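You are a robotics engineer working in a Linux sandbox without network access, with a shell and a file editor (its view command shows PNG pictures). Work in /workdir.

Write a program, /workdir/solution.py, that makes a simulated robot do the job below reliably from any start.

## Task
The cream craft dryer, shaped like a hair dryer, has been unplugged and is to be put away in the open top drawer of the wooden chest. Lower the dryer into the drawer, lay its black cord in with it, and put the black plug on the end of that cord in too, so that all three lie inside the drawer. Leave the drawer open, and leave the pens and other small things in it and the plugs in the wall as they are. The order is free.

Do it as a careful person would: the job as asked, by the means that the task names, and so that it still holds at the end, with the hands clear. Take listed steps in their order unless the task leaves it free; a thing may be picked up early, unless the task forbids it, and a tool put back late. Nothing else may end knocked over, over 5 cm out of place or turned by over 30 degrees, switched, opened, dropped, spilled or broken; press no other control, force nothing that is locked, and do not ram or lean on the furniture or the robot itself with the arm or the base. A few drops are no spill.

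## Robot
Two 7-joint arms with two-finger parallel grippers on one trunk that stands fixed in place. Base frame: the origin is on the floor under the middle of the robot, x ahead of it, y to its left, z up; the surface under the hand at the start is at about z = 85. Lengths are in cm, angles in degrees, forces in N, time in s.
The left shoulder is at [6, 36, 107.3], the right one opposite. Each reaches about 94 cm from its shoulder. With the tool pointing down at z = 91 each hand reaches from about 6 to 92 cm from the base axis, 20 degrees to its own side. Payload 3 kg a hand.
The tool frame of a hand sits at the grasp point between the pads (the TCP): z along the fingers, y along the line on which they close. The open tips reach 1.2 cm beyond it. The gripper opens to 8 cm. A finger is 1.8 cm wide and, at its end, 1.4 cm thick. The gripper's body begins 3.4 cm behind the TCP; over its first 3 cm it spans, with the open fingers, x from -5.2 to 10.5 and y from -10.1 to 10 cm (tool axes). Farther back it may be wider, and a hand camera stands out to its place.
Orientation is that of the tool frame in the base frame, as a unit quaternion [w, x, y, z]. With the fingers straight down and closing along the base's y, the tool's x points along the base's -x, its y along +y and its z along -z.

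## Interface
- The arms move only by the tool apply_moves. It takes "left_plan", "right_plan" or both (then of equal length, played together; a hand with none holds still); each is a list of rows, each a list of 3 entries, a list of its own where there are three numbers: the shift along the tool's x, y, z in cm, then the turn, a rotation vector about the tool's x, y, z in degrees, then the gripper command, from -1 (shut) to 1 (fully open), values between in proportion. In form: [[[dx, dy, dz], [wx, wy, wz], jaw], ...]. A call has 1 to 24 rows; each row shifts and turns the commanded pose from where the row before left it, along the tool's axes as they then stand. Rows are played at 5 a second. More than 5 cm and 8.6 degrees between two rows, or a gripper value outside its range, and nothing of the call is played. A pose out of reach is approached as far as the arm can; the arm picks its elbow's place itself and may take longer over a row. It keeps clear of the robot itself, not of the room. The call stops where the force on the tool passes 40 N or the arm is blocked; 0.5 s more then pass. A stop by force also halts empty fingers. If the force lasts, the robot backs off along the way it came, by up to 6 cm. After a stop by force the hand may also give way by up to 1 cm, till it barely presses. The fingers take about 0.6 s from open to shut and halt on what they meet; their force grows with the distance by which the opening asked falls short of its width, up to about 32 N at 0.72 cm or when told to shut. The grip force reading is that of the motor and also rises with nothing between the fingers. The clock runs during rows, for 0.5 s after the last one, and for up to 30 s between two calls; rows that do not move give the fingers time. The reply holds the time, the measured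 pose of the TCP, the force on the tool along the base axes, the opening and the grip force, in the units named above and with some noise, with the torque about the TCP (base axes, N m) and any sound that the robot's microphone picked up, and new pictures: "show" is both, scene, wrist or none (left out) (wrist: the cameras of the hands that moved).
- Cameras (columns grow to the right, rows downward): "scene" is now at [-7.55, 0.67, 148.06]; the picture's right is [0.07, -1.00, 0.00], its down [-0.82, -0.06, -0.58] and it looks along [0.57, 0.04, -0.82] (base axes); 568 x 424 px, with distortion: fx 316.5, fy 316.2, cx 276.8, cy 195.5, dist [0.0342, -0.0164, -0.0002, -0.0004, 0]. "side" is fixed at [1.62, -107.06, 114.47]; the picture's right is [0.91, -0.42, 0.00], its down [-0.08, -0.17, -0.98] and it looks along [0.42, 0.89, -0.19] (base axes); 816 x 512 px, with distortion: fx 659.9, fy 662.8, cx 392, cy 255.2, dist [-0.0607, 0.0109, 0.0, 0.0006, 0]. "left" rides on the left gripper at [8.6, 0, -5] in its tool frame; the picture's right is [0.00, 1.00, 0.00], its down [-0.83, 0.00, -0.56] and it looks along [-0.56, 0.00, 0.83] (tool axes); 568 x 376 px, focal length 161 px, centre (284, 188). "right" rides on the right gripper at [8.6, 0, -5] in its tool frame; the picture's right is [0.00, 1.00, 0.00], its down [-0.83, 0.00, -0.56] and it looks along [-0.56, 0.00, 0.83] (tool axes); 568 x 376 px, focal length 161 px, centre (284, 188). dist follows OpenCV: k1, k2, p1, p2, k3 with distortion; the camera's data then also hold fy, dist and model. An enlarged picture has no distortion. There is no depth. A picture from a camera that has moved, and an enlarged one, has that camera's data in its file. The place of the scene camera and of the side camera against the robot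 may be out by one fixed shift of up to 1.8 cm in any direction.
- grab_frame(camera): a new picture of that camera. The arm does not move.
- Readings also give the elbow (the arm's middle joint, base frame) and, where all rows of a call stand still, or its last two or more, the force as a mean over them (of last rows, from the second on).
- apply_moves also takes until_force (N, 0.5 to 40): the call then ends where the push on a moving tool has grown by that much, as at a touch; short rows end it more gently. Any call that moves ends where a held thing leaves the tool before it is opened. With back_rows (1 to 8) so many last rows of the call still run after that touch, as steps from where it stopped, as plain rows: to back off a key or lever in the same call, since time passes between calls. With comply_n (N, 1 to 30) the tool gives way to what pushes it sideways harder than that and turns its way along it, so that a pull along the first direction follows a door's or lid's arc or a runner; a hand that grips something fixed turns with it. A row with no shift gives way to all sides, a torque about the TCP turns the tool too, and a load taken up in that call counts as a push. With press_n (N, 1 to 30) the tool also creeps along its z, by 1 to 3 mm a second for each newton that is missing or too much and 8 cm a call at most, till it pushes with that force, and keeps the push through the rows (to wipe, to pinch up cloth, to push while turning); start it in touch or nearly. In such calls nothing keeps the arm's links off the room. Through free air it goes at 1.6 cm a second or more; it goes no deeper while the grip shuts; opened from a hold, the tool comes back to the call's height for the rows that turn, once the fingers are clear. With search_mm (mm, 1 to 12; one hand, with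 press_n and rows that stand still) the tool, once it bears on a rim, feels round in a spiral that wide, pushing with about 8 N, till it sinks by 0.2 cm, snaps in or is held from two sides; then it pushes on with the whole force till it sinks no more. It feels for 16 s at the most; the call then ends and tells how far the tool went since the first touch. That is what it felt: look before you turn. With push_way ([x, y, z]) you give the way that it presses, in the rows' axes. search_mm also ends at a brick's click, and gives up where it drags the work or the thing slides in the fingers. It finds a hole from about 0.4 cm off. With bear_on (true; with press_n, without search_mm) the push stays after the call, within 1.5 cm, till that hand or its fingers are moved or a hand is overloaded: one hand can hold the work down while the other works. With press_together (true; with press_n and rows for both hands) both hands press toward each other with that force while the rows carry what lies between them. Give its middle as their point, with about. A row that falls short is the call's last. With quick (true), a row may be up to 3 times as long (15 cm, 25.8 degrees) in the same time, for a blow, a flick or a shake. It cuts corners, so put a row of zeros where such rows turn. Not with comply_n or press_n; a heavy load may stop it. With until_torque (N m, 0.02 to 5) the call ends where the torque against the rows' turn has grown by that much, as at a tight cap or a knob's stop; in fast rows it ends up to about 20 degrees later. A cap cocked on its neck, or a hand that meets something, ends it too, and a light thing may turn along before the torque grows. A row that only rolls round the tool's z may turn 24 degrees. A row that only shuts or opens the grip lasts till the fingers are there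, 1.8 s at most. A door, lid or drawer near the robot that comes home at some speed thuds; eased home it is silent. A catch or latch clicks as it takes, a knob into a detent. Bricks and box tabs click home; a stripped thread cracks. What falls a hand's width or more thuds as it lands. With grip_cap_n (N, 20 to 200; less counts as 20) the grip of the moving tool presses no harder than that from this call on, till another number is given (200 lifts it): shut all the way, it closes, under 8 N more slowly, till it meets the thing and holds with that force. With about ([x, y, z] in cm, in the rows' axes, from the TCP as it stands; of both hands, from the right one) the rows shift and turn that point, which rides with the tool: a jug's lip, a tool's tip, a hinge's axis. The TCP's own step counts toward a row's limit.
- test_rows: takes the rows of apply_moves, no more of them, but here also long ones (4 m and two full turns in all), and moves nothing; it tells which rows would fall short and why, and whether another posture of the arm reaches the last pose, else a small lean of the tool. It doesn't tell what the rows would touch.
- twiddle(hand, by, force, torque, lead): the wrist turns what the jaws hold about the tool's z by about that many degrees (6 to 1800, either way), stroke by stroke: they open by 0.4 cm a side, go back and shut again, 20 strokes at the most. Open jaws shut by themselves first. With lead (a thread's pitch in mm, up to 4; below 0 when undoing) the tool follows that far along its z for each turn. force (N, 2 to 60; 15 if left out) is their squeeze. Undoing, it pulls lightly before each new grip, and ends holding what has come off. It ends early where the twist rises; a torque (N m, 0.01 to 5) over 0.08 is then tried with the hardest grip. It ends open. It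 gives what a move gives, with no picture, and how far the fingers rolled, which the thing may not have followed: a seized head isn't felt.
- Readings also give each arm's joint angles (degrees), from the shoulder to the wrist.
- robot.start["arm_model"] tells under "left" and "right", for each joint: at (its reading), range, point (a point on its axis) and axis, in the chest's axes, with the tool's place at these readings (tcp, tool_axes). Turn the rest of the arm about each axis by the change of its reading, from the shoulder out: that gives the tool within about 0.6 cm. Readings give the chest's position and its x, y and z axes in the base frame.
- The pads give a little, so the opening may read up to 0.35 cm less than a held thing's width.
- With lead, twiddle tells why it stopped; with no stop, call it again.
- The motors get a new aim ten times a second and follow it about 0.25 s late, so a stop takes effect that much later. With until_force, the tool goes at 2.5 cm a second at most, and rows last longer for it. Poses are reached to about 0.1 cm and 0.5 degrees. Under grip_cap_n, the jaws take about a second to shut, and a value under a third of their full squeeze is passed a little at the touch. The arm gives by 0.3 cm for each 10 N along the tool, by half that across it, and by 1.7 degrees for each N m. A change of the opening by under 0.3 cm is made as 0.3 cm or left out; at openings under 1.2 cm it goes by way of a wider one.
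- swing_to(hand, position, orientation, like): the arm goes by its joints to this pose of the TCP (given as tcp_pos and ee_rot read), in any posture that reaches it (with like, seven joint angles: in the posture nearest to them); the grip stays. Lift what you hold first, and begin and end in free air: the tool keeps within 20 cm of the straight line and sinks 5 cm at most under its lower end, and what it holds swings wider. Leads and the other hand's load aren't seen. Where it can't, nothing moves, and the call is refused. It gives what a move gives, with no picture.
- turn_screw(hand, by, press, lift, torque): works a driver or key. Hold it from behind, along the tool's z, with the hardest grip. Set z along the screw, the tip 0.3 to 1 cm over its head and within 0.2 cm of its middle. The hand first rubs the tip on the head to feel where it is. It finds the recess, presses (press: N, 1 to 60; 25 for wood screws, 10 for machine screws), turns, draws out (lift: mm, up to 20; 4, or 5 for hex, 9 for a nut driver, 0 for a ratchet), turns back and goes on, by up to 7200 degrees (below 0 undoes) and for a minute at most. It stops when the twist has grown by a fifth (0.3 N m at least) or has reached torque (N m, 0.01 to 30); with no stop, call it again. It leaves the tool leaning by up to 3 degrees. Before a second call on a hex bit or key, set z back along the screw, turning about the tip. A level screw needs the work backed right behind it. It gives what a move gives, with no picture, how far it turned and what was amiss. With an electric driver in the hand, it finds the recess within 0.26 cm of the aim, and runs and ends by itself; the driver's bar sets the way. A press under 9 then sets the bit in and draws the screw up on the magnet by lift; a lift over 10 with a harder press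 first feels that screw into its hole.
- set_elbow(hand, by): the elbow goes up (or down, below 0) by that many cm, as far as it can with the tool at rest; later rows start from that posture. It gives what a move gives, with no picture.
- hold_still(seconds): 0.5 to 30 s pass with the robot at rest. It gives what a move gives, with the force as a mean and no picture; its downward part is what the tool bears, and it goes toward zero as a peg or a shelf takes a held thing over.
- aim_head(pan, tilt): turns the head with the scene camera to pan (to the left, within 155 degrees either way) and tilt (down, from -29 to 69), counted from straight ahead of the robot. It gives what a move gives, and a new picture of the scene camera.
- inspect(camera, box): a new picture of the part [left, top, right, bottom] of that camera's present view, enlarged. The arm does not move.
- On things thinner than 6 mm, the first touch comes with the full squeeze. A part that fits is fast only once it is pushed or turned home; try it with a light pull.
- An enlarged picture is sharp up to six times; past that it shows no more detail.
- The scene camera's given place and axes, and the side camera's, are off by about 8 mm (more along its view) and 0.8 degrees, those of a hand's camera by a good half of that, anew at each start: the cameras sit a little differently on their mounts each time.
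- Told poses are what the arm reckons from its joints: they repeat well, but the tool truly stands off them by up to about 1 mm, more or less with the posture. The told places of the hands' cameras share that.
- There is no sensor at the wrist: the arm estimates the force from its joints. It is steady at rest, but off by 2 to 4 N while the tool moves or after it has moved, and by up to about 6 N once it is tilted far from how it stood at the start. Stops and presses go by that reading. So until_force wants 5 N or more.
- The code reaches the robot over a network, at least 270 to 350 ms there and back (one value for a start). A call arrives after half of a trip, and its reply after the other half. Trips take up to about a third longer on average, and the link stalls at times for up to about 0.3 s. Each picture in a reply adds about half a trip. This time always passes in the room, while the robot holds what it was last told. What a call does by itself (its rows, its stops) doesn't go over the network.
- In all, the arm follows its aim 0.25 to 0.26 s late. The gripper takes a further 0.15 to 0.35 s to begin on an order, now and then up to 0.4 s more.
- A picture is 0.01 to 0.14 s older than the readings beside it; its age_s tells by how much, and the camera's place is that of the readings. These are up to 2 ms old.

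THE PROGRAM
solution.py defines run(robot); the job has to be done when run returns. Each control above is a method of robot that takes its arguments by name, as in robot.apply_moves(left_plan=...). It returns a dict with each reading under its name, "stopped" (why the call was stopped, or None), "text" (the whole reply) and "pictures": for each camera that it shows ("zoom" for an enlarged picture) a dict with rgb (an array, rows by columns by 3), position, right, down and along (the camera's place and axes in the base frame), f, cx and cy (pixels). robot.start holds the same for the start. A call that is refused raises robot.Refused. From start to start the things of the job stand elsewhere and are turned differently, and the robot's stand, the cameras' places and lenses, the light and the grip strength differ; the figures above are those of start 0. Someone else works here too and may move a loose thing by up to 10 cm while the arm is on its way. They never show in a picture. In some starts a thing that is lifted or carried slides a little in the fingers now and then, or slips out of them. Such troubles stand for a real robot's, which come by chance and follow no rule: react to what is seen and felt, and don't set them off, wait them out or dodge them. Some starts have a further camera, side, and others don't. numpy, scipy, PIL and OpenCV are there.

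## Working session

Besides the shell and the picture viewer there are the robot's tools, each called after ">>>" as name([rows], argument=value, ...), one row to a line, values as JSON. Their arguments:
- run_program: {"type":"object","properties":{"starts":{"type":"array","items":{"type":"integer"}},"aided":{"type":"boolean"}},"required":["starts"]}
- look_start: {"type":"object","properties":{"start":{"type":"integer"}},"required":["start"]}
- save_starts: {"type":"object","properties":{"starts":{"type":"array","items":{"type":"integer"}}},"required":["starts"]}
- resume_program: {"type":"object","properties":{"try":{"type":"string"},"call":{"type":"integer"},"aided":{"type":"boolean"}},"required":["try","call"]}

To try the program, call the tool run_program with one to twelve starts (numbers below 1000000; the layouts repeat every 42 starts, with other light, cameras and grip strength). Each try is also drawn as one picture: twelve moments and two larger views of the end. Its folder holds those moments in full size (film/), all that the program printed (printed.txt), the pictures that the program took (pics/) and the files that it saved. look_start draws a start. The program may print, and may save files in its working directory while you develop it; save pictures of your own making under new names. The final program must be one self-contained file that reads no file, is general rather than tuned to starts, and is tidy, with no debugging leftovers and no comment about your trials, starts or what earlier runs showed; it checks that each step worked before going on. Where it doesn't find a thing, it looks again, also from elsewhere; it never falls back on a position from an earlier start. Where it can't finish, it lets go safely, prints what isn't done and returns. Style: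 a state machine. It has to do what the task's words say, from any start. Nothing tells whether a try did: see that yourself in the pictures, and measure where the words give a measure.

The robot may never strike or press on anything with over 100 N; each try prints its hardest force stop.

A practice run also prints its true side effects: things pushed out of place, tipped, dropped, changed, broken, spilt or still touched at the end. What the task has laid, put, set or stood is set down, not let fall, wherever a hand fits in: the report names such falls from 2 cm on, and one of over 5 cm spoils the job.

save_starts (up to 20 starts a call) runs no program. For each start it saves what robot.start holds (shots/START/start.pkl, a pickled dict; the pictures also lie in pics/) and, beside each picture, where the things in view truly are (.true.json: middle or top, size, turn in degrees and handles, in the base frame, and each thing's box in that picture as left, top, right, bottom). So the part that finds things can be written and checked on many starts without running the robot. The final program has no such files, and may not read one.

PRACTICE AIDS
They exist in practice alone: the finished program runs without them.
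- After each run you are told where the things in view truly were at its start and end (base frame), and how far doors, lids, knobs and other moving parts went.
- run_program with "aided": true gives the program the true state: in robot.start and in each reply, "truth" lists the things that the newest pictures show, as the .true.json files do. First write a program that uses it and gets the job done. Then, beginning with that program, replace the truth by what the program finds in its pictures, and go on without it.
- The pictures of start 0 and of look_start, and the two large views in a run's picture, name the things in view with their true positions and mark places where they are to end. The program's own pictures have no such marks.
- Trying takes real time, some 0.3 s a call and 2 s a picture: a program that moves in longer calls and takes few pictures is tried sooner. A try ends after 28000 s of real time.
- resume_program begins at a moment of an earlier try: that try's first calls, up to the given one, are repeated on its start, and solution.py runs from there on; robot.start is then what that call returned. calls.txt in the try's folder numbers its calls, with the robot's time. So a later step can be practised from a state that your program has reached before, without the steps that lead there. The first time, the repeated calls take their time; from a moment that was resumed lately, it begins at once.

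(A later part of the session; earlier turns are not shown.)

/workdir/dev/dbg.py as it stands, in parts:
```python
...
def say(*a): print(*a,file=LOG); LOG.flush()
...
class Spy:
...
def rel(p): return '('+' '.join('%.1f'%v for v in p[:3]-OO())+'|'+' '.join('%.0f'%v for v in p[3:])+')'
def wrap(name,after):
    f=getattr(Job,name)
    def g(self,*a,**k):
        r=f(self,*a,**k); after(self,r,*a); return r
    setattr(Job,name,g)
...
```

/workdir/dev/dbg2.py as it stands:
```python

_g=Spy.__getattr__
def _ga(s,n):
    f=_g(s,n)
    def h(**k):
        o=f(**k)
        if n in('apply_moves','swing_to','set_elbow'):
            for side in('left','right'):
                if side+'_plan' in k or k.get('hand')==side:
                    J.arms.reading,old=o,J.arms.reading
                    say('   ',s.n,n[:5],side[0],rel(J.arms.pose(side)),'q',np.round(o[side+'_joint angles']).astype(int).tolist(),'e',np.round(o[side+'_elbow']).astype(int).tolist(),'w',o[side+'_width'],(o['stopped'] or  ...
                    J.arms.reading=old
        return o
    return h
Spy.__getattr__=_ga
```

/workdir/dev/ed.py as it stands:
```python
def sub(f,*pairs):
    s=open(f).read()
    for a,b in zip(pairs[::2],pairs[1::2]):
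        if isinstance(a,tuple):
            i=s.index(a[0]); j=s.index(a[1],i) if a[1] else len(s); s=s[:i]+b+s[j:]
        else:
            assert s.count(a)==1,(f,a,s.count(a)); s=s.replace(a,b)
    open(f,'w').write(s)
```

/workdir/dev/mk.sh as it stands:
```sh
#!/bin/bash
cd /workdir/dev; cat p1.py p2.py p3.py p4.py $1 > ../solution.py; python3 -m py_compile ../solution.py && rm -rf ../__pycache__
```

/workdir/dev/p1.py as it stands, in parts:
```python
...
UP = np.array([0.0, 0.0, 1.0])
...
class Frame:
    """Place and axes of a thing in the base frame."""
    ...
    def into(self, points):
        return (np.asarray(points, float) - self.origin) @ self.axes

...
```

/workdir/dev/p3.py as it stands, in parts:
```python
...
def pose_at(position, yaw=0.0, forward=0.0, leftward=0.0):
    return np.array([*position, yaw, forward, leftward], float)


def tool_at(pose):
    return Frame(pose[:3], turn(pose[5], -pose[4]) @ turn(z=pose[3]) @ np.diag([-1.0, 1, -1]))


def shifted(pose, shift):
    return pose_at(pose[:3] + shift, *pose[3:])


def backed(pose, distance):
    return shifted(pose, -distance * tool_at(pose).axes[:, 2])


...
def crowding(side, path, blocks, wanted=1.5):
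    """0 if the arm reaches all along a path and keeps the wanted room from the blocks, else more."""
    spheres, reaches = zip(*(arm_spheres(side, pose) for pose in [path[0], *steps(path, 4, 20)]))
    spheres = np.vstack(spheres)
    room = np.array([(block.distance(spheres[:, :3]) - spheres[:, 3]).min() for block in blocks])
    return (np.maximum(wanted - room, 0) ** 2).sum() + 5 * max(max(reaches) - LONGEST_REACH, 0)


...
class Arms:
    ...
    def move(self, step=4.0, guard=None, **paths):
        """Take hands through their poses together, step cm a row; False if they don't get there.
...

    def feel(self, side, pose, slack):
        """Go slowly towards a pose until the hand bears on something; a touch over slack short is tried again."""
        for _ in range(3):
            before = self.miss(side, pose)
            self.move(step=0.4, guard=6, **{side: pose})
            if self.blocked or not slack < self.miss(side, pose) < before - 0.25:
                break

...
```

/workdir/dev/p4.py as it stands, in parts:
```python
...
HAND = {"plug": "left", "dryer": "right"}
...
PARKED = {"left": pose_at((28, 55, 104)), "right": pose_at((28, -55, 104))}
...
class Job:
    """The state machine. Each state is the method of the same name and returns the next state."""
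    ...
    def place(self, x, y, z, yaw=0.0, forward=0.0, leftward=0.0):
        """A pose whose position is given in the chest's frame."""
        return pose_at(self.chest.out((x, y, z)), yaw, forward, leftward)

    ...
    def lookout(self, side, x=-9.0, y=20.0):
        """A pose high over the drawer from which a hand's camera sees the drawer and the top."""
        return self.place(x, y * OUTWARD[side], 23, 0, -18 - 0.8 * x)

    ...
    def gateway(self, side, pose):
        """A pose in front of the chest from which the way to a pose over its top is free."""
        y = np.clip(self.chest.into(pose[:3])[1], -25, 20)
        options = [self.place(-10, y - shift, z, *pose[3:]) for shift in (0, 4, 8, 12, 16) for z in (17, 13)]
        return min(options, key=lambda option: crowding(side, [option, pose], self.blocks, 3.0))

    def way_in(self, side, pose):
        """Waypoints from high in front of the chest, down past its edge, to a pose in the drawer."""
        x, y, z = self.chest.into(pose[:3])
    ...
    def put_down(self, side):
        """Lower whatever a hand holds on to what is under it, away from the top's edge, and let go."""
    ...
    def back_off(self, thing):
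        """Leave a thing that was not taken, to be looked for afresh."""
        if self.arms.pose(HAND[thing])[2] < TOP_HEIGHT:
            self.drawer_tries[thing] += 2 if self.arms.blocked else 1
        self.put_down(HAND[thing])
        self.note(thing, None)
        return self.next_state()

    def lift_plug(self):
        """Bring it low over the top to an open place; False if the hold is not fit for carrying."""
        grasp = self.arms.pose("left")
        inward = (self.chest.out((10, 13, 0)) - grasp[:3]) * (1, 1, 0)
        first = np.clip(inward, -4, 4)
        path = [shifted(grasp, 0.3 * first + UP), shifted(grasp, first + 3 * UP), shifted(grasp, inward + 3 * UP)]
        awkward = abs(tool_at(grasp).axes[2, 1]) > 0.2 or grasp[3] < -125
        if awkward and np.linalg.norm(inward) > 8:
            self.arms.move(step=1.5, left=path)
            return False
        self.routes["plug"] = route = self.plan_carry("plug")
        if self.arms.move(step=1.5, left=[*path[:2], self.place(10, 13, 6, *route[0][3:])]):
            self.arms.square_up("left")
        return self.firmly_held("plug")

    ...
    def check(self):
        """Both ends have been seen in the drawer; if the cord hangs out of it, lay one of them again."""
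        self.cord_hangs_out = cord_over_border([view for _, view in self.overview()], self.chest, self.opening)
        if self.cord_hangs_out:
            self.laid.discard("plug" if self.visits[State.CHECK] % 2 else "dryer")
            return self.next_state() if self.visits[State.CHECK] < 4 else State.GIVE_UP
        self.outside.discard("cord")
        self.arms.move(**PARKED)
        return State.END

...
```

>>> resume_program(try="037_start97", call=31)

```text
start 97: the program ran to its end; ended at 65 s after 0 calls; force stops 0; side effects: dryer plug is still touched; picture: runs/039_start97/film.png
truly, at the start (base frame, cm): craft dryer middle [77.5, -15.1, 90.9], turned 0.0 degrees; top craft chest drawer inside top [49.2, 10.0, 63.6], turned -90.0 degrees; craft dryer cord middle [75.7, 2.3, 87.3]; craft dryer plug middle [87.2, 27.3, 86.9], turned 89.0 degrees; dryer switch middle [73.8, -17.8, 91.5], slid to 0.0 (shut 0.0, open 1.4); light box power button middle [63.8, -24.5, 87.2], slid to -0.0 (shut 0.0, open 0.2); light box middle [77.8, -8.0, 86.1], turned -90.0 degrees; rubber stamp middle [65.0, 50.0, 88.9], turned 0.0 degrees; desk lamp middle [80.9, 40.0, 107.8], turned -90.0 degrees; desk lamp switch middle [88.1, 35.3, 87.2], slid to -0.0 (shut 0.0, open 0.2); desk fan vanes middle [81.1, -59.0, 111.5], turned to 0.0 degrees (shut 0.0, open 180.0); top craft chest drawer middle [42.5, 10.0, 68.1], slid to 30.0 (shut 0.0, open 39.3); light box plug middle [103.8, -24.0, 100.0], turned -90.0 degrees; art brush middle [61.3, 18.5, 64.0], turned -89.0 degrees
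truly, at the end (base frame, cm): craft dryer middle [77.5, -15.1, 90.9], turned 0.0 degrees; top craft chest drawer inside top [49.2, 10.0, 63.6], turned -90.0 degrees; craft dryer cord middle [63.3, -0.2, 87.2]; craft dryer plug middle [64.8, 23.0, 87.1], turned 89.0 degrees; art brush middle [61.3, 18.5, 64.0], turned -89.0 degrees; desk lamp switch middle [88.1, 35.3, 87.2], slid to -0.0 (shut 0.0, open 0.2); rubber stamp middle [65.0, 50.0, 88.9], turned 0.0 degrees; desk lamp middle [80.9, 40.0, 107.8], turned -90.0 degrees; eraser middle [60.8, 42.0, 64.1], turned -61.0 degrees; top craft chest drawer middle [42.5, 10.0, 68.1], slid to 30.0 (shut 0.0, open 39.3); light box middle [77.8, -8.0, 86.1], turned -90.0 degrees; marker pen middle [50.4, 4.4, 64.5], turned -88.0 degrees; desk lamp cord middle [98.8, 20.9, 87.7]; pencil middle [40.5, 31.2, 63.9], turned -121.0 degrees; highlighter middle [61.1, -5.3, 64.4], turned -95.0 degrees; desk lamp plug middle [103.8, 16.0, 100.0], turned -90.0 degrees
truly, parts that move: dryer switch slides from 0 (shut) to 14 (open) mm: 0 at the start, 0 to 0 on the way, 0 at the end; light box power button slides from 0 (shut) to 2 (open) mm: -0 at the start, -0 to -0 on the way, -0 at the end; desk lamp switch slides from 0 (shut) to 2 (open) mm: -0 at the start, -0 to -0 on the way, -0 at the end; desk fan vanes turns from 0 (shut) to 180 (open) degrees: 0 at the start, 0 to 0 on the way, 0 at the end; top craft chest drawer slides from 0 (shut) to 393 (open) mm: 300 at the start, 300 to 300 on the way, 300 at the end
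t: 64.6
left_tcp_pos: [65.23, 23.02, 88.15]
left_ee_rot: [-0.002, 0.922, -0.007, 0.386]
left_ft_force: [-1.4, 2.1, -1.4]
left_moment: [-0.21, -0.27, -0.12]
left_width: 3.56
left_finger_force: 42.3
left_joint angles: [63.9, 43.9, -58.6, 134.5, -32.3, -31.1, -116.7]
left_elbow: [23.29, 16.6, 127.11]
right_tcp_pos: [28.04, -55.02, 103.89]
right_ee_rot: [-0.002, 0.0, 1.0, 0.001]
right_ft_force: [-1.0, -1.6, -1.4]
right_moment: [0.19, -0.23, 0.01]
right_width: 8.0
right_finger_force: 0.1
right_joint angles: [-17.0, -50.5, -23.3, 163.6, -19.6, 66.1, -24.0]
right_elbow: [-13.69, -33.4, 133.2]
left joints allow a turn about the tool's z of: [100.0, -320.0]
chest position: [-0.01, 0.01, 107.29]
chest axes: [[1.0, 0.0, 0.0001], [0.0, 1.0, 0.0], [-0.0001, 0.0, 1.0]]
head pan, tilt: [8.1, 45.0]
stopped in row 7 (left hand): the force on the tool changed by as much as was asked; the commanded pose now lies on the row's line, as far along as the tool got
```

```bash
cd /workdir; cat > solution.py <<'E'
def run(robot):
    s=robot.start
    print(s["left_tcp_pos"],s["left_ee_rot"],s["left_joint angles"],s["left_elbow"],s["stopped"])
    print(s["text"][-500:])
    print(s.get("arm_model",{}).get("left",{}).get("range"))
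E
```

```text
(no output)
```

>>> resume_program(try="037_start97", call=28)

```text
start 97: the program ran to its end; ended at 56 s after 0 calls; force stops 0; side effects: none; picture: runs/040_start97/film.png
truly, at the start (base frame, cm): craft dryer middle [77.5, -15.1, 90.9], turned 0.0 degrees; top craft chest drawer inside top [49.2, 10.0, 63.6], turned -90.0 degrees; craft dryer cord middle [75.7, 2.3, 87.3]; craft dryer plug middle [87.2, 27.3, 86.9], turned 89.0 degrees; dryer switch middle [73.8, -17.8, 91.5], slid to 0.0 (shut 0.0, open 1.4); light box power button middle [63.8, -24.5, 87.2], slid to -0.0 (shut 0.0, open 0.2); light box middle [77.8, -8.0, 86.1], turned -90.0 degrees; rubber stamp middle [65.0, 50.0, 88.9], turned 0.0 degrees; desk lamp middle [80.9, 40.0, 107.8], turned -90.0 degrees; desk lamp switch middle [88.1, 35.3, 87.2], slid to -0.0 (shut 0.0, open 0.2); desk fan vanes middle [81.1, -59.0, 111.5], turned to 0.0 degrees (shut 0.0, open 180.0); top craft chest drawer middle [42.5, 10.0, 68.1], slid to 30.0 (shut 0.0, open 39.3); light box plug middle [103.8, -24.0, 100.0], turned -90.0 degrees; art brush middle [61.3, 18.5, 64.0], turned -89.0 degrees
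truly, at the end (base frame, cm): craft dryer middle [77.5, -15.1, 90.9], turned 0.0 degrees; top craft chest drawer inside top [49.2, 10.0, 63.6], turned -90.0 degrees; craft dryer cord middle [75.7, 2.3, 87.3]; craft dryer plug middle [87.2, 27.3, 86.9], turned 89.0 degrees; desk lamp switch middle [88.1, 35.3, 87.2], slid to -0.0 (shut 0.0, open 0.2); desk lamp cord middle [98.8, 20.9, 87.7]; desk lamp middle [80.9, 40.0, 107.8], turned -90.0 degrees; desk lamp plug middle [103.8, 16.0, 100.0], turned -90.0 degrees; rubber stamp middle [65.0, 50.0, 88.9], turned 0.0 degrees; art brush middle [61.3, 18.5, 64.0], turned -89.0 degrees; light box middle [77.8, -8.0, 86.1], turned -90.0 degrees; eraser middle [60.8, 42.0, 64.1], turned -61.0 degrees
truly, parts that move: dryer switch slides from 0 (shut) to 14 (open) mm: 0 at the start, 0 to 0 on the way, 0 at the end; light box power button slides from 0 (shut) to 2 (open) mm: -0 at the start, -0 to -0 on the way, -0 at the end; desk lamp switch slides from 0 (shut) to 2 (open) mm: -0 at the start, -0 to -0 on the way, -0 at the end; desk fan vanes turns from 0 (shut) to 180 (open) degrees: 0 at the start, 0 to 0 on the way, 0 at the end; top craft chest drawer slides from 0 (shut) to 393 (open) mm: 300 at the start, 300 to 300 on the way, 300 at the end
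[87.93, 27.25, 86.82] [-0.001, 0.923, -0.007, 0.385] [4.5, 54.5, -4.0, 81.1, -46.7, -1.1, -130.3] [36.49, 34.2, 119.01] None
19.01]
right_tcp_pos: [28.04, -55.02, 103.88]
right_ee_rot: [-0.002, 0.0, 1.0, 0.001]
right_ft_force: [-0.1, -1.1, -0.1]
right_moment: [0.14, -0.08, 0.07]
right_width: 8.0
right_finger_force: 0.1
right_joint angles: [-17.0, -50.6, -23.3, 163.6, -19.6, 66.1, -24.0]
right_elbow: [-13.69, -33.4, 133.2]
left joints allow a turn about the tool's z of: [90.0, -340.0]
chest position: [-0.01, 0.01, 107.29]
chest axes: [[1.0, 0.0, 0.0001], [0.0, 1.0, 0.0], [-0.0001, 0.0, 1.0]]
head pan, tilt: [8.1, 45.0]
[[-164.0, 164.0], [-99.0, 99.0], [-164.0, 164.0], [6.0, 174.0], [-164.0, 164.0], [-33.0, 179.0], [-209.0, 119.0]]
```

>>> resume_program(try="037_start97", call=41)

```text
start 97: the program ran to its end; ended at 83 s after 0 calls; force stops 0; side effects: none; picture: runs/041_start97/film.png
truly, at the start (base frame, cm): craft dryer middle [77.5, -15.1, 90.9], turned 0.0 degrees; top craft chest drawer inside top [49.2, 10.0, 63.6], turned -90.0 degrees; craft dryer cord middle [75.7, 2.3, 87.3]; craft dryer plug middle [87.2, 27.3, 86.9], turned 89.0 degrees; dryer switch middle [73.8, -17.8, 91.5], slid to 0.0 (shut 0.0, open 1.4); light box power button middle [63.8, -24.5, 87.2], slid to -0.0 (shut 0.0, open 0.2); light box middle [77.8, -8.0, 86.1], turned -90.0 degrees; rubber stamp middle [65.0, 50.0, 88.9], turned 0.0 degrees; desk lamp middle [80.9, 40.0, 107.8], turned -90.0 degrees; desk lamp switch middle [88.1, 35.3, 87.2], slid to -0.0 (shut 0.0, open 0.2); desk fan vanes middle [81.1, -59.0, 111.5], turned to 0.0 degrees (shut 0.0, open 180.0); top craft chest drawer middle [42.5, 10.0, 68.1], slid to 30.0 (shut 0.0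, open 39.3); light box plug middle [103.8, -24.0, 100.0], turned -90.0 degrees; art brush middle [61.3, 18.5, 64.0], turned -89.0 degrees
truly, at the end (base frame, cm): craft dryer middle [77.5, -15.1, 90.9], turned 0.0 degrees; top craft chest drawer inside top [49.2, 10.0, 63.6], turned -90.0 degrees; craft dryer cord middle [63.3, -0.2, 87.2]; craft dryer plug middle [65.0, 23.2, 86.9], turned 88.0 degrees; top craft chest drawer middle [42.5, 10.0, 68.1], slid to 30.0 (shut 0.0, open 39.3); rubber stamp middle [65.0, 50.0, 88.9], turned 0.0 degrees; pencil middle [40.5, 31.2, 63.9], turned -121.0 degrees; art brush middle [61.3, 18.5, 64.0], turned -89.0 degrees; marker pen middle [50.4, 4.4, 64.5], turned -88.0 degrees; desk lamp middle [80.9, 40.0, 107.8], turned -90.0 degrees
truly, parts that move: dryer switch slides from 0 (shut) to 14 (open) mm: 0 at the start, 0 to 0 on the way, 0 at the end; light box power button slides from 0 (shut) to 2 (open) mm: -0 at the start, -0 to -0 on the way, -0 at the end; desk lamp switch slides from 0 (shut) to 2 (open) mm: -0 at the start, -0 to -0 on the way, -0 at the end; desk fan vanes turns from 0 (shut) to 180 (open) degrees: 0 at the start, 0 to 0 on the way, 0 at the end; top craft chest drawer slides from 0 (shut) to 393 (open) mm: 300 at the start, 300 to 300 on the way, 300 at the end
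[45.12, 22.85, 102.12] [0.162, 0.642, 0.734, 0.15] [128.7, 18.6, -114.7, 131.6, -162.9, -32.6, 101.7] [7.59, 26.0, 138.31] None
egrees)
right_tcp_pos: [28.04, -55.02, 103.88]
right_ee_rot: [-0.002, 0.0, 1.0, 0.001]
right_ft_force: [-0.6, -2.2, -0.2]
right_moment: [0.16, -0.24, 0.01]
right_width: 8.0
right_finger_force: 0.1
right_joint angles: [-17.0, -50.6, -23.3, 163.6, -19.6, 66.1, -24.0]
right_elbow: [-13.69, -33.4, 133.2]
left joints allow a turn about the tool's z of: [310.0, -20.0]
chest position: [-0.0, 0.01, 107.29]
chest axes: [[1.0, 0.0, 0.0001], [0.0, 1.0, 0.0], [-0.0001, 0.0, 1.0]]
head pan, tilt: [8.1, 45.0]
[[-164.0, 164.0], [-99.0, 99.0], [-164.0, 164.0], [6.0, 174.0], [-164.0, 164.0], [-33.0, 179.0], [-209.0, 119.0]]
```

```bash
cd /workdir/dev; cp p3.py p4.py old/; python3 - <<'E'
from ed import sub
sub('p3.py',
'''def backed(pose, distance):''','''def righted(pose, most):
    """The pose, leaning by at most so many degrees."""
    return pose_at(pose[:3], pose[3], *pose[4:] * most / max(np.hypot(*pose[4:]), most))


def backed(pose, distance):''',
'''    def feel(self, side, pose, slack):''','''    def travel(self, **poses):
        """Take empty hands to poses in free air; an arm that winds up on the way swings there in its first posture."""
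        self.move(**poses)
        for side, pose in poses.items():
            joints = self.reading[side + "_joint angles"]
            if abs(joints[2]) > 55 or abs(joints[4]) > 90:
                x, y, z, w = Rotation.from_matrix(tool_at(pose).axes).as_quat().tolist()
                with suppress(self.robot.Refused):
                    self.reading = self.robot.swing_to(hand=side, position=pose[:3].tolist(), orientation=[w, x, y, z],
                                                       like=list(self.robot.start[side + "_joint angles"]))

    def feel(self, side, pose, slack):''')
E
grep -n "arms.move(\*\*\|arms.move(left=self.look" p4.py; cat > t1.py <<'E'

def run(robot):
    global J
    J=Job(Spy(robot)); J.chest=Frame((55,10,85),np.eye(3))
    robot.start["left_joint angles"]=[6.8,-5.3,4.4,120.4,0.5,64.9,11.0]
    J.arms.travel(left=J.lookout("left"))
    print(J.arms.reading["text"][:600])
E
./mk.sh "dbg.py dbg2.py t1.py"
```

```text
121:            self.arms.move(left=self.lookout("left", x, left_y), right=self.lookout("right", x, right_y))
130:            self.arms.move(**{side: pose})
272:            self.arms.move(**{other: PARKED[other]})
283:            return self.arms.move(**{side: [self.gateway(side, hover), hover]})
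285:        self.arms.move(**{side: shifted(way[0], 8 * UP)})
415:        self.arms.move(**PARKED)
421:        self.arms.move(**{side: self.lookout(side) for side in OUTWARD})
425:        self.arms.move(**PARKED)
533:        self.arms.move(**PARKED)
540:        self.arms.move(**PARKED)
```

>>> resume_program(try="037_start97", call=41)

```text
start 97: the program ran to its end; ended at 90 s after 2 calls; force stops 0; side effects: none; picture: runs/042_start97/film.png
truly, at the start (base frame, cm): craft dryer middle [77.5, -15.1, 90.9], turned 0.0 degrees; top craft chest drawer inside top [49.2, 10.0, 63.6], turned -90.0 degrees; craft dryer cord middle [75.7, 2.3, 87.3]; craft dryer plug middle [87.2, 27.3, 86.9], turned 89.0 degrees; dryer switch middle [73.8, -17.8, 91.5], slid to 0.0 (shut 0.0, open 1.4); light box power button middle [63.8, -24.5, 87.2], slid to -0.0 (shut 0.0, open 0.2); light box middle [77.8, -8.0, 86.1], turned -90.0 degrees; rubber stamp middle [65.0, 50.0, 88.9], turned 0.0 degrees; desk lamp middle [80.9, 40.0, 107.8], turned -90.0 degrees; desk lamp switch middle [88.1, 35.3, 87.2], slid to -0.0 (shut 0.0, open 0.2); desk fan vanes middle [81.1, -59.0, 111.5], turned to 0.0 degrees (shut 0.0, open 180.0); top craft chest drawer middle [42.5, 10.0, 68.1], slid to 30.0 (shut 0.0, open 39.3); light box plug middle [103.8, -24.0, 100.0], turned -90.0 degrees; art brush middle [61.3, 18.5, 64.0], turned -89.0 degrees
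truly, at the end (base frame, cm): craft dryer middle [77.5, -15.1, 90.9], turned 0.0 degrees; top craft chest drawer inside top [49.2, 10.0, 63.6], turned -90.0 degrees; craft dryer cord middle [63.3, -0.2, 87.2]; craft dryer plug middle [65.0, 23.2, 86.9], turned 88.0 degrees; rubber stamp middle [65.0, 50.0, 88.9], turned 0.0 degrees; desk lamp middle [80.9, 40.0, 107.8], turned -90.0 degrees; pencil middle [40.5, 31.2, 63.9], turned -121.0 degrees; top craft chest drawer middle [42.5, 10.0, 68.1], slid to 30.0 (shut 0.0, open 39.3)
truly, parts that move: dryer switch slides from 0 (shut) to 14 (open) mm: 0 at the start, 0 to 0 on the way, 0 at the end; light box power button slides from 0 (shut) to 2 (open) mm: -0 at the start, -0 to -0 on the way, -0 at the end; desk lamp switch slides from 0 (shut) to 2 (open) mm: -0 at the start, -0 to -0 on the way, -0 at the end; desk fan vanes turns from 0 (shut) to 180 (open) degrees: 0 at the start, 0 to 0 on the way, 0 at the end; top craft chest drawer slides from 0 (shut) to 393 (open) mm: 300 at the start, 300 to 300 on the way, 300 at the end
t: 89.4
left_tcp_pos: [46.03, 30.0, 108.02]
left_ee_rot: [-0.092, 0.001, 0.996, -0.001]
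left_ft_force: [-0.6, -1.7, -0.8]
left_moment: [0.07, 0.05, -0.05]
left_width: 7.96
left_finger_force: 0.0
left_joint angles: [-2.6, -19.2, 9.7, 135.6, 4.5, 73.9, 4.5]
left_elbow: [3.39, 34.5, 139.78]
right_tcp_pos: [28.06, -55.02, 103.88]
right_ee_rot: [-0.002, 0.0, 1.0, 0.001]
right_ft_force: [0.3, -1.1, 0.0]
right_moment: [0.1, -0.13, 0.04]
right_width: 8.0
right_finger_force: 0.1
right_joint angles: [-17.0, -50.5, -23.3, 163.6, -19.6, 66.1, -24.0]
right_elbow: [-13.69, -33.4, 133.2]
chest position: [0.0
```

```bash
cd /workdir/dev; python3 - <<'E'
from ed import sub
sub('p4.py',
'''self.arms.move(left=self.lookout("left", x, left_y), right=self.lookout("right", x, right_y))''',
'''self.arms.travel(left=self.lookout("left", x, left_y), right=self.lookout("right", x, right_y))''',
'''            self.arms.move(**{side: pose})
            yield''','''            self.arms.travel(**{side: pose})
            yield''',
'''self.arms.move(**{other: PARKED[other]})''','''self.arms.travel(**{other: PARKED[other]})''',
'''        """A pose in front of the chest from which the way to a pose over its top is free."""
        y = np.clip(self.chest.into(pose[:3])[1], -25, 20)
        options = [self.place(-10, y - shift, z, *pose[3:]) for shift in (0, 4, 8, 12, 16) for z in (17, 13)]
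''','''        """A pose in front of the chest from which the way to a pose over its top is free.

        So near the trunk the hand must lean little, or the wrist folds over.
        """
        y, angles = np.clip(self.chest.into(pose[:3])[1], -25, 20), righted(pose, 20)[3:]
        options = [self.place(-10, y - shift, z, *angles) for shift in (0, 4, 8, 12, 16) for z in (17, 13)]
''',
'''        path = [shifted(grasp, 0.3 * first + UP), shifted(grasp, first + 3 * UP), shifted(grasp, inward + 3 * UP)]
''','''        path = [shifted(grasp, 0.3 * first + UP), shifted(grasp, first + 3 * UP)]
''',
'''self.arms.move(step=1.5, left=path)''','''self.arms.move(step=1.5, left=[*path, righted(shifted(grasp, inward + 3 * UP), 22)])''',
'''left=[*path[:2], self.place(10, 13, 6, *route[0][3:])]''','''left=[*path, self.place(10, 13, 6, *route[0][3:])]''',
'''        self.outside.discard("cord")
        self.arms.move(**PARKED)''','''        self.outside.discard("cord")
        self.arms.travel(**PARKED)''',
'''            self.put_down(HAND[thing])
        self.arms.move(**PARKED)''','''            self.put_down(HAND[thing])
        self.arms.travel(**PARKED)''')
E
cat >> dbg2.py <<'E'
wrap('gateway',lambda j,r,side,pose:say('   gate',rel(r),'->',rel(pose),'crowd %.2f'%crowding(side,[r,pose],j.blocks,1.5),'at pose %.2f'%crowding(side,[pose,pose],j.blocks,1.5)))
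E
./mk.sh "dbg.py dbg2.py"; grep -h "^  plug" ../runs/03[16]_start*/log.txt | sort -t'|' -k2 | awk '{print}' | cut -c1-60; for d in ../runs/0*_start*; do if grep -q "^  plug.*| *-\?[0-9]* [34][0-9] " $d/log.txt 2>/dev/null; then echo -n "$(basename $d) "; fi; done
```

```text
  plug (18.9 18.9 1.9|-101 5 25) off [ 0.1  0.6 -0. ] w 3.56
  plug (28.4 10.0 2.2|-109 0 0) off [-0.  -0.1  0. ] w 3.56 
  plug (28.1 9.7 1.9|-109 0 0) off [-0.2 -0.5 -0.2] w 3.56 
  plug (28.5 16.0 1.8|-111 10 25) off [ 0.1  0.4 -0.1] w 3.5
  plug (19.1 14.0 2.2|-116 5 10) off [-0.1 -0.3  0.1] w 3.55
  plug (31.9 14.7 2.2|-12 15 0) off [ 0.3 -0.1 -0. ] w 3.58 
  plug (30.8 14.2 2.6|-12 5 10) off [1.8 0.5 0.8] w 2.38 
  plug (30.6 13.7 1.9|-14 5 0) off [ 1.7  0.4 -0. ] w 2.78 
  plug (1.1 22.3 1.9|-23 5 0) off [-0.6  0.2  0.3] w 3.56 
  plug (1.6 14.4 1.8|-24 0 0) off [-0.3  0.1  0.2] w 3.57 
  plug (9.5 12.6 2.2|-50 -5 5) off [-0.2  0.2  0.1] w 3.56 
  plug (2.7 -9.5 2.4|-64 0 0) off [ 0.  -0.1  0.2] w 3.56 
  plug (17.3 11.3 1.8|-68 0 0) off [ 0.2 -0.7 -0.1] w 3.56 
  plug (1.2 3.7 2.2|-72 0 0) off [ 0.1 -0.2  0.1] w 3.56 
  plug (31.0 15.7 2.9|-77 20 5) off [-0.   0.1  0.9] w 4.16 
  plug (19.2 17.4 1.8|-79 -5 25) off [-0.1  0.5 -0.2] w 3.55
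  plug (10.5 13.2 1.8|-79 0 0) off [ 0.  -0.  -0.2] w 3.56 
  plug (17.5 12.5 1.9|-79 0 0) off [-0.   0.2 -0.1] w 3.59 
  plug (30.3 16.8 3.0|-80 20 15) off [-0.6  0.5  0.9] w 3.59
  plug (10.7 12.9 1.8|-81 0 0) off [-0.   0.3 -0.2] w 3.65 
  plug (17.2 14.9 2.0|-88 0 10) off [ 0.1 -0.5 -0.1] w 3.55 
  plug (3.1 18.2 1.8|-89 0 5) off [ 1.  -1.6 -0.3] w 2.36 
  plug (32.7 17.8 2.1|0 20 5) off [ 0.7 -0.1  0.1] w 3.66 
  plug (32.9 16.8 2.3|1 20 10) off [ 0.8 -0.1  0.4] w 3.77 
  plug (30.3 13.5 2.0|1 20 5) off [0.6 0.1 0.1] w 3.56 
  plug (29.7 16.9 2.0|53 15 15) off [ 0.3  0.4 -0. ] w 3.61 
020_start13 038_start97 
```

>>> run_program(starts=[97,139,41], aided=true)

```text
start 97: the program ran to its end; ended at 211 s after 94 calls; force stops 0; side effects: none; picture: runs/043_start97/film.png
truly, at the start (base frame, cm): craft dryer middle [77.5, -15.1, 90.9], turned 0.0 degrees; top craft chest drawer inside top [49.2, 10.0, 63.6], turned -90.0 degrees; craft dryer cord middle [75.7, 2.3, 87.3]; craft dryer plug middle [87.2, 27.3, 86.9], turned 89.0 degrees; dryer switch middle [73.8, -17.8, 91.5], slid to 0.0 (shut 0.0, open 1.4); light box power button middle [63.8, -24.5, 87.2], slid to -0.0 (shut 0.0, open 0.2); light box middle [77.8, -8.0, 86.1], turned -90.0 degrees; rubber stamp middle [65.0, 50.0, 88.9], turned 0.0 degrees; desk lamp middle [80.9, 40.0, 107.8], turned -90.0 degrees; desk lamp switch middle [88.1, 35.3, 87.2], slid to -0.0 (shut 0.0, open 0.2); desk fan vanes middle [81.1, -59.0, 111.5], turned to 0.0 degrees (shut 0.0, open 180.0); top craft chest drawer middle [42.5, 10.0, 68.1], slid to 30.0 (shut 0.0, open 39.3); light box plug middle [103.8, -24.0, 100.0], turned -90.0 degrees; art brush middle [61.3, 18.5, 64.0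], turned -89.0 degrees
truly, at the end (base frame, cm): craft dryer middle [49.2, -12.6, 67.2], turned -1.0 degrees; top craft chest drawer inside top [49.2, 10.0, 63.6], turned -90.0 degrees; craft dryer cord middle [42.9, 6.0, 64.5]; craft dryer plug middle [48.8, 33.5, 65.5], turned 97.0 degrees; rubber stamp middle [65.0, 50.0, 88.9], turned 0.0 degrees
truly, parts that move: dryer switch slides from 0 (shut) to 14 (open) mm: 0 at the start, 0 to 0 on the way, 0 at the end; light box power button slides from 0 (shut) to 2 (open) mm: -0 at the start, -0 to -0 on the way, -0 at the end; desk lamp switch slides from 0 (shut) to 2 (open) mm: -0 at the start, -0 to -0 on the way, -0 at the end; desk fan vanes turns from 0 (shut) to 180 (open) degrees: 0 at the start, 0 to 0 on the way, 0 at the end; top craft chest drawer slides from 0 (shut) to 393 (open) mm: 300 at the start, 300 to 300 on the way, 300 at the end
Done: the dryer, its cord and its plug lie inside the drawer.

start 139: the program ran to its end; ended at 225 s after 98 calls; force stops 0; side effects: none; picture: runs/043_start139/film.png
truly, at the start (base frame, cm): craft dryer middle [77.5, -15.1, 90.9], turned 0.0 degrees; top craft chest drawer inside top [49.2, 10.0, 63.6], turned -90.0 degrees; craft dryer cord middle [75.7, 2.3, 87.3]; craft dryer plug middle [87.2, 27.3, 86.9], turned 89.0 degrees; light box power button middle [63.8, -24.5, 87.2], slid to -0.0 (shut 0.0, open 0.2); dryer switch middle [73.8, -17.8, 91.5], slid to 0.0 (shut 0.0, open 1.4); light box middle [77.8, -8.0, 86.1], turned -90.0 degrees; rubber stamp middle [65.0, 50.0, 88.9], turned 0.0 degrees; eraser middle [51.9, -17.1, 64.1], turned -91.0 degrees; desk fan vanes middle [81.1, -59.0, 111.5], turned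 to 0.0 degrees (shut 0.0, open 180.0); top craft chest drawer middle [42.5, 10.0, 68.1], slid to 30.0 (shut 0.0, open 39.3); desk fan speed dial middle [78.3, -59.0, 89.7], turned to 0.0 degrees (shut 0.0, open 120.0)
truly, at the end (base frame, cm): craft dryer middle [49.3, -12.6, 67.2], turned 0.0 degrees; top craft chest drawer inside top [49.2, 10.0, 63.6], turned -90.0 degrees; craft dryer cord middle [43.0, 5.9, 64.5]; craft dryer plug middle [48.9, 33.3, 65.5], turned 106.0 degrees; rubber stamp middle [65.0, 50.0, 88.9], turned 0.0 degrees
truly, parts that move: light box power button slides from 0 (shut) to 2 (open) mm: -0 at the start, -0 to -0 on the way, -0 at the end; dryer switch slides from 0 (shut) to 14 (open) mm: 0 at the start, 0 to 0 on the way, 0 at the end; desk fan vanes turns from 0 (shut) to 180 (open) degrees: 0 at the start, 0 to 0 on the way, 0 at the end; top craft chest drawer slides from 0 (shut) to 393 (open) mm: 300 at the start, 300 to 300 on the way, 300 at the end; desk fan speed dial turns from 0 (shut) to 120 (open) degrees: 0 at the start, 0 to 0 on the way, 0 at the end; desk lamp switch slides from 0 (shut) to 2 (open) mm: -0 at the start, -0 to -0 on the way, -0 at the end
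Done: the dryer, its cord and its plug lie inside the drawer.

start 41: the program ran to its end; ended at 135 s after 57 calls; force stops 0; side effects: none; picture: runs/043_start41/film.png
truly, at the start (base frame, cm): craft dryer middle [77.5, -10.1, 90.9], turned 0.0 degrees; top craft chest drawer inside top [49.2, 15.0, 63.6], turned -90.0 degrees; craft dryer cord middle [72.7, 7.0, 87.8]; craft dryer plug middle [86.6, 30.7, 87.1], turned 89.0 degrees; light box power button middle [63.8, -19.5, 87.2], slid to -0.0 (shut 0.0, open 0.2); dryer switch middle [73.8, -12.8, 91.5], slid to 0.0 (shut 0.0, open 1.4); rubber stamp middle [65.0, 55.0, 88.9], turned 0.0 degrees; desk lamp middle [80.9, 45.0, 107.8], turned -90.0 degrees; light box middle [77.8, -3.0, 86.1], turned -90.0 degrees; art brush middle [61.3, 23.5, 64.0], turned -89.0 degrees; top craft chest drawer middle [42.5, 15.0, 68.1], slid to 30.0 (shut 0.0, open 39.3); eraser middle [60.8, 47.0, 64.1], turned -61.0 degrees; pencil middle [40.5, 36.2, 63.9], turned -121.0 degrees
truly, at the end (base frame, cm): craft dryer middle [49.3, -7.6, 67.2], turned 1.0 degrees; top craft chest drawer inside top [49.2, 15.0, 63.6], turned -90.0 degrees; craft dryer cord middle [40.2, 10.2, 64.7]; craft dryer plug middle [49.5, 37.8, 65.7], turned 84.0 degrees; rubber stamp middle [65.0, 55.0, 88.9], turned 0.0 degrees
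truly, parts that move: light box power button slides from 0 (shut) to 2 (open) mm: -0 at the start, -0 to -0 on the way, -0 at the end; dryer switch slides from 0 (shut) to 14 (open) mm: 0 at the start, 0 to 0 on the way, 0 at the end; top craft chest drawer slides from 0 (shut) to 393 (open) mm: 300 at the start, 300 to 300 on the way, 300 at the end; desk lamp switch slides from 0 (shut) to 2 (open) mm: -0 at the start, -0 to -0 on the way, -0 at the end; middle craft chest drawer slides from 0 (shut) to 393 (open) mm: 0 at the start, 0 to 0 on the way, 0 at the end
Done: the dryer, its cord and its plug lie inside the drawer.
```

```bash
cd /workdir; for s in 97 139; do echo == $s; sed -n 11,48p runs/043_start$s/log.txt | cut -c1-130; tail -2 runs/043_start$s/log.txt; done; echo; sed -n 11,24p runs/043_start41/log.txt | cut -c1-130
```

```text
== 97
   gate (-10.1 14.9 17.0|37 14 14) -> (29.0 15.1 11.8|37 15 15) crowd 0.00 at pose 0.00
    14 apply l (29.2 15.5 11.8|37 15 15) q [-6, 47, 26, 70, -43, 60, 68] e [35, 35, 123] w 6.2 
    17 apply l (32.4 16.5 5.2|37 15 15) q [-3, 59, 23, 58, -44, 58, 65] e [37, 34, 117] w 6.2 
    20 apply l (30.3 14.7 11.8|2 15 15) q [-7, 51, 30, 64, -46, 63, 32] e [35, 35, 121] w 6.2 
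    23 apply l (31.7 16.2 6.7|2 15 15) q [-6, 57, 27, 61, -47, 60, 32] e [37, 35, 118] w 6.2 
   gate (-10.1 16.0 17.0|2 14 14) -> (31.7 16.2 13.0|2 15 15) crowd 0.54 at pose 0.54
    26 apply l (-10.1 15.8 16.8|2 15 14) q [-13, -30, 34, 157, -3, 40, 23] e [-3, 29, 138] w 6.2 
   gate (-10.1 16.3 17.0|-177 20 2) -> (26.4 16.6 9.6|-177 40 5) crowd 0.00 at pose 0.00
    27 apply l (-10.1 16.2 16.9|-177 20 3) q [26, -30, -12, 162, -25, 32, -143] e [-1, 41, 139] w 6.2 
    28 apply l (26.4 16.6 9.3|-177 40 5) q [15, 35, -12, 102, -32, 5, -138] e [30, 31, 128] w 6.2 
    31 apply l (30.0 17.0 5.2|-178 40 5) q [12, 45, -10, 92, -31, 6, -139] e [34, 31, 124] w 6.2 
    34 apply l (29.7 17.2 5.1|-182 45 -0) q [12, 46, -11, 94, -34, -6, -140] e [34, 32, 124] w 6.2 
    35 apply l (32.9 17.3 1.8|-182 45 0) q [8, 54, -6, 83, -33, -2, -142] e [36, 33, 119] w 6.2 
    36 apply l (32.9 17.2 1.8|-182 45 0) q [8, 54, -7, 83, -33, -2, -142] e [36, 33, 119] w 3.56 
  plug (32.9 17.3 1.9|-182 45 0) off [ 0.8  0.1 -0. ] w 3.56 
    37 apply l (9.9 13.1 4.8|-182 22 -0) q [6, 19, 4, 130, -27, 10, -147] e [24, 34, 135] w 3.56 
    38 apply l (9.9 13.0 3.0|-182 22 -0) q [8, 21, 2, 129, -29, 8, -144] e [25, 33, 134] w 3.56 stopped in row 7 (left hand): the 
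    40 apply l (9.9 13.0 2.9|-182 22 -0) q [8, 21, 2, 129, -29, 8, -144] e [25, 33, 134] w 5.16 
    41 apply l (9.4 13.1 4.0|-182 22 -0) q [7, 19, 3, 130, -28, 9, -145] e [24, 33, 134] w 5.16 
    42 apply l (9.4 13.1 4.1|-182 22 -0) q [7, 19, 3, 130, -28, 9, -145] e [24, 33, 134] w 7.96 
   gate (-10.1 13.0 17.0|-182 20 -0) -> (9.4 13.1 13.0|-182 22 -0) crowd 0.00 at pose 0.00
    43 apply l (-10.0 13.0 17.0|-182 20 -0) q [9, -28, 11, 161, -2, 28, -160] e [-2, 36, 139] w 7.96 
    44 apply l (-9.1 19.6 22.8|-7 -9 0) q [-28, -24, 34, 136, 14, 74, -10] e [2, 29, 139] w 7.96 
    45 apply l (-9.1 19.9 23.0|0 -11 0) q [-30, -23, 34, 135, 13, 76, -3] e [3, 29, 139] w 7.96 
   gate (-10.1 14.0 17.0|5 0 0) -> (9.3 14.1 12.1|5 0 0) crowd 0.00 at pose 0.00
    48 apply l (9.2 14.0 12.1|6 -0 -0) q [-31, 20, 45, 114, -18, 53, 29] e [23, 39, 135] w 6.16 
    51 apply l (9.9 13.8 5.8|5 0 0) q [-27, 27, 40, 115, -24, 46, 33] e [26, 40, 132] w 6.16 
    54 apply l (9.9 13.7 6.4|1 0 0) q [-28, 27, 42, 115, -24, 47, 28] e [26, 40, 133] w 6.16 
    55 apply l (9.8 13.8 1.8|1 0 0) q [-26, 32, 39, 115, -29, 43, 32] e [28, 41, 131] w 6.16 
    56 apply l (9.8 13.8 1.8|0 0 0) q [-26, 32, 39, 115, -29, 43, 31] e [28, 41, 131] w 3.6 
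  plug (9.8 13.8 1.8|1 0 0) off [ 0.7 -0.  -0.1] w 3.6 
    57 apply l (10.0 13.0 6.0|0 4 0) q [-27, 26, 41, 117, -27, 41, 31] e [26, 40, 133] w 3.58 
    58 swing l (10.0 13.1 6.0|0 4 0) q [-8, 21, 21, 118, -13, 38, 22] e [25, 36, 134] w 3.58 
    59 swing l (9.9 13.0 5.9|0 4 0) q [15, 20, -3, 119, 0, 37, 13] e [24, 32, 134] w 3.58 
   gate (-9.9 -19.7 17.0|-2 10 0) -> (20.6 -19.5 16.4|-2 10 0) crowd 0.00 at pose 0.00
    60 apply r (20.6 -19.5 16.4|-2 10 -0) q [7, 35, 19, 81, -17, 57, 32] e [30, -30, 129] w 8.0 
    62 apply r (21.4 -20.1 12.4|-0 10 -0) q [7, 38, 18, 82, -18, 53, 31] e [31, -30, 128] w 8.0 
    64 apply r (22.3 -19.8 6.5|-0 10 -0) q [8, 44, 16, 81, -20, 48, 32] e [33, -30, 125] w 8.0 
  d p SURVEY@13 p p p p p p TAKE_P@43 p FIND@47 p p TAKE_P@59 d d TAKE_D@66 CARRY@67 LOWER@68 SET_DO@82 p FIND@85 d FIND@87 CHECK@94 t=210
  END cordtop 66.5 plug (-6.2 23.5 -19.5|) ok
== 139
   gate (-10.0 14.7 17.0|-143 16 12) -> (29.5 14.7 10.3|-143 25 20) crowd 0.00 at pose 0.00
    14 apply l (4.4 14.8 14.6|-143 19 15) q [33, 1, -18, 134, -34, 36, -102] e [14, 34, 139] w 6.19 
    15 apply l (29.5 14.9 10.5|-143 25 20) q [23, 44, -16, 80, -21, 40, -115] e [32, 27, 125] w 6.19 
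    18 apply l (30.4 16.0 6.1|-143 25 20) q [22, 49, -17, 78, -22, 36, -113] e [34, 27, 122] w 6.19 
    21 apply l (25.1 17.4 8.9|-180 45 -0) q [16, 36, -16, 107, -36, -8, -136] e [30, 31, 128] w 6.19 
    24 apply l (29.2 17.6 5.2|-180 45 -0) q [11, 45, -11, 95, -35, -5, -137] e [34, 32, 124] w 6.19 
    27 apply l (29.2 17.5 5.0|-181 45 -0) q [12, 45, -12, 95, -35, -6, -137] e [34, 32, 124] w 6.19 
    28 apply l (32.3 17.5 1.8|-181 45 0) q [8, 54, -8, 84, -35, -2, -139] e [36, 33, 120] w 6.19 
    29 apply l (32.3 17.5 1.8|-181 45 0) q [8, 54, -8, 84, -35, -2, -139] e [36, 33, 120] w 3.58 
  plug (32.3 17.5 1.8|-181 45 0) off [ 0.3  0.1 -0.1] w 3.58 
    30 apply l (9.9 13.0 4.8|-181 22 0) q [5, 19, 5, 129, -27, 12, -146] e [24, 34, 134] w 3.58 
    31 apply l (10.0 13.0 3.1|-181 22 0) q [7, 21, 3, 128, -30, 9, -143] e [25, 33, 134] w 3.58 stopped in row 7 (left hand): the 
    33 apply l (10.0 13.0 3.2|-181 22 0) q [7, 21, 3, 129, -30, 10, -143] e [25, 33, 134] w 5.18 
    34 apply l (9.5 13.0 4.2|-181 22 0) q [6, 19, 4, 130, -29, 10, -144] e [24, 34, 134] w 5.18 
    35 apply l (9.5 13.0 4.1|-181 22 0) q [6, 20, 4, 130, -29, 10, -144] e [24, 34, 134] w 7.98 
   gate (-10.0 13.0 17.0|-181 20 0) -> (9.5 13.0 13.0|-181 22 0) crowd 0.00 at pose 0.00
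    36 apply l (-10.0 13.1 17.0|-181 20 0) q [8, -28, 12, 161, -3, 28, -159] e [-2, 35, 139] w 7.98 
    37 apply l (-9.0 19.7 22.8|-7 -10 -0) q [-28, -23, 33, 136, 13, 74, -10] e [3, 29, 139] w 7.98 
    38 apply l (-9.0 20.0 23.0|0 -11 -0) q [-29, -22, 34, 135, 13, 76, -3] e [3, 29, 139] w 7.98 
   gate (-10.0 14.0 17.0|5 0 0) -> (9.8 14.0 12.4|5 0 0) crowd 0.00 at pose 0.00
    41 apply l (9.8 14.0 12.4|5 -0 0) q [-29, 21, 43, 112, -18, 54, 28] e [24, 39, 135] w 6.16 
    44 apply l (10.4 13.7 5.9|4 -0 0) q [-26, 28, 40, 113, -25, 48, 32] e [27, 40, 132] w 6.16 
    47 apply l (10.4 13.7 6.3|-1 0 -0) q [-27, 28, 42, 113, -25, 47, 27] e [27, 41, 132] w 6.16 
    48 apply l (10.4 13.7 1.9|-0 0 -0) q [-24, 33, 38, 113, -29, 43, 30] e [29, 41, 130] w 6.16 
    49 apply l (10.4 13.8 1.9|-1 -0 -0) q [-24, 33, 38, 113, -28, 44, 30] e [29, 41, 130] w 3.61 
  plug (10.3 13.7 1.8|-1 0 0) off [ 0.8  0.  -0.1] w 3.61 
    50 apply l (10.1 12.9 6.0|-0 4 0) q [-25, 26, 40, 117, -27, 42, 30] e [26, 40, 133] w 3.58 
    51 swing l (10.1 12.9 6.0|-0 4 1) q [-8, 22, 21, 117, -14, 40, 22] e [25, 36, 134] w 3.58 
    52 swing l (10.1 12.9 6.0|-0 4 0) q [15, 20, -3, 117, 0, 38, 12] e [24, 31, 134] w 3.58 
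   gate (-10.0 -19.7 17.0|-2 10 0) -> (20.4 -19.7 16.4|-2 10 0) crowd 0.00 at pose 0.00
    53 apply r (20.3 -19.6 16.5|-2 10 -0) q [6, 34, 20, 82, -18, 57, 33] e [30, -31, 129] w 8.01 
    55 apply r (21.3 -19.9 12.5|-0 10 0) q [6, 38, 20, 82, -19, 54, 31] e [31, -31, 127] w 8.01 
    57 apply r (22.4 -19.9 6.5|-1 10 0) q [7, 44, 18, 81, -21, 48, 32] e [33, -30, 124] w 8.01 
    58 apply r (22.3 -19.9 6.5|-1 10 0) q [7, 44, 18, 81, -21, 48, 32] e [33, -30, 124] w 7.17 
  dryer (22.3 -19.9 6.5|-0 10 0) off [ 0.1 -0.   0.3] w 7.17 
  STOP 59 132.5 stopped in row 6 (right hand): the held thing left the tool; ('r', [19.6, -19.8, 10.9], [-1.8, 0.7, 14.3], 0.0)
    59 apply r (19.6 -19.8 10.9|-1 11 -0) q [6, 36, 18, 88, -20, 48, 33] e [30, -31, 128] w 0.0 stopped in row 6 (right hand): the
    61 apply r (19.3 -20.0 11.1|-1 10 -0) q [6, 35, 19, 89, -19, 49, 33] e [30, -31, 129] w 0.0 
  d p SURVEY@13 p p p p TAKE_P@36 p FIND@40 p p TAKE_P@52 d d TAKE_D@63 d FIND@65 d d TAKE_D@72 CARRY@73 LOWER@74 SET_DO@86 p FIND@89 d FIND@91 CHECK@98 t=225
  END cordtop 66.6 plug (-6.3 23.4 -19.5|) ok

   gate (-10.0 14.2 17.0|-1 5 10) -> (30.2 14.2 12.4|-1 5 10) crowd 0.00 at pose 0.00
    14 apply l (30.2 14.2 12.6|-0 5 10) q [1, 54, 12, 52, -21, 72, 14] e [36, 34, 120] w 6.21 
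    17 apply l (31.5 15.1 6.3|-1 5 10) q [2, 61, 10, 48, -21, 68, 13] e [38, 34, 116] w 6.21 
    20 apply l (31.2 15.2 6.6|-1 10 10) q [0, 54, 10, 61, -22, 58, 15] e [36, 34, 119] w 6.21 
    21 apply l (31.9 15.9 2.4|-2 10 10) q [0, 60, 10, 57, -23, 56, 14] e [37, 35, 116] w 6.21 
    22 apply l (31.9 15.9 2.4|-2 10 10) q [0, 60, 9, 57, -23, 56, 14] e [37, 35, 116] w 3.68 
  plug (31.9 15.9 2.3|-1 10 10) off [0.4 0.  0.2] w 3.68 
    23 apply l (10.0 13.0 5.9|-1 4 0) q [-11, 20, 20, 120, -12, 37, 15] e [24, 37, 134] w 3.68 
    24 swing l (10.0 13.0 6.0|-1 5 0) q [7, 19, 1, 121, -2, 36, 8] e [24, 34, 135] w 3.68 
   gate (-10.0 -19.7 17.0|-1 10 0) -> (20.5 -19.7 16.4|-1 10 0) crowd 0.00 at pose 0.00
    25 apply r (20.5 -19.6 16.5|-1 10 0) q [14, 38, 15, 75, -15, 60, 33] e [30, -28, 127] w 8.0 
    27 apply r (21.5 -19.9 12.3|-1 10 0) q [15, 42, 14, 75, -16, 56, 34] e [32, -27, 126] w 8.0 
    29 apply r (22.4 -19.9 6.6|-1 10 0) q [15, 47, 12, 74, -17, 51, 34] e [33, -27, 123] w 8.0 
    30 apply r (22.4 -19.9 6.6|-1 10 0) q [15, 48, 13, 73, -17, 52, 34] e [33, -27, 123] w 7.17 
```

```bash
cd /workdir/dev; ./mk.sh; cd ..; awk 'length>120{print FILENAME": "FNR": "length}' solution.py; cp solution.py dev/clean_v2.py
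```

```text
(no output)
```

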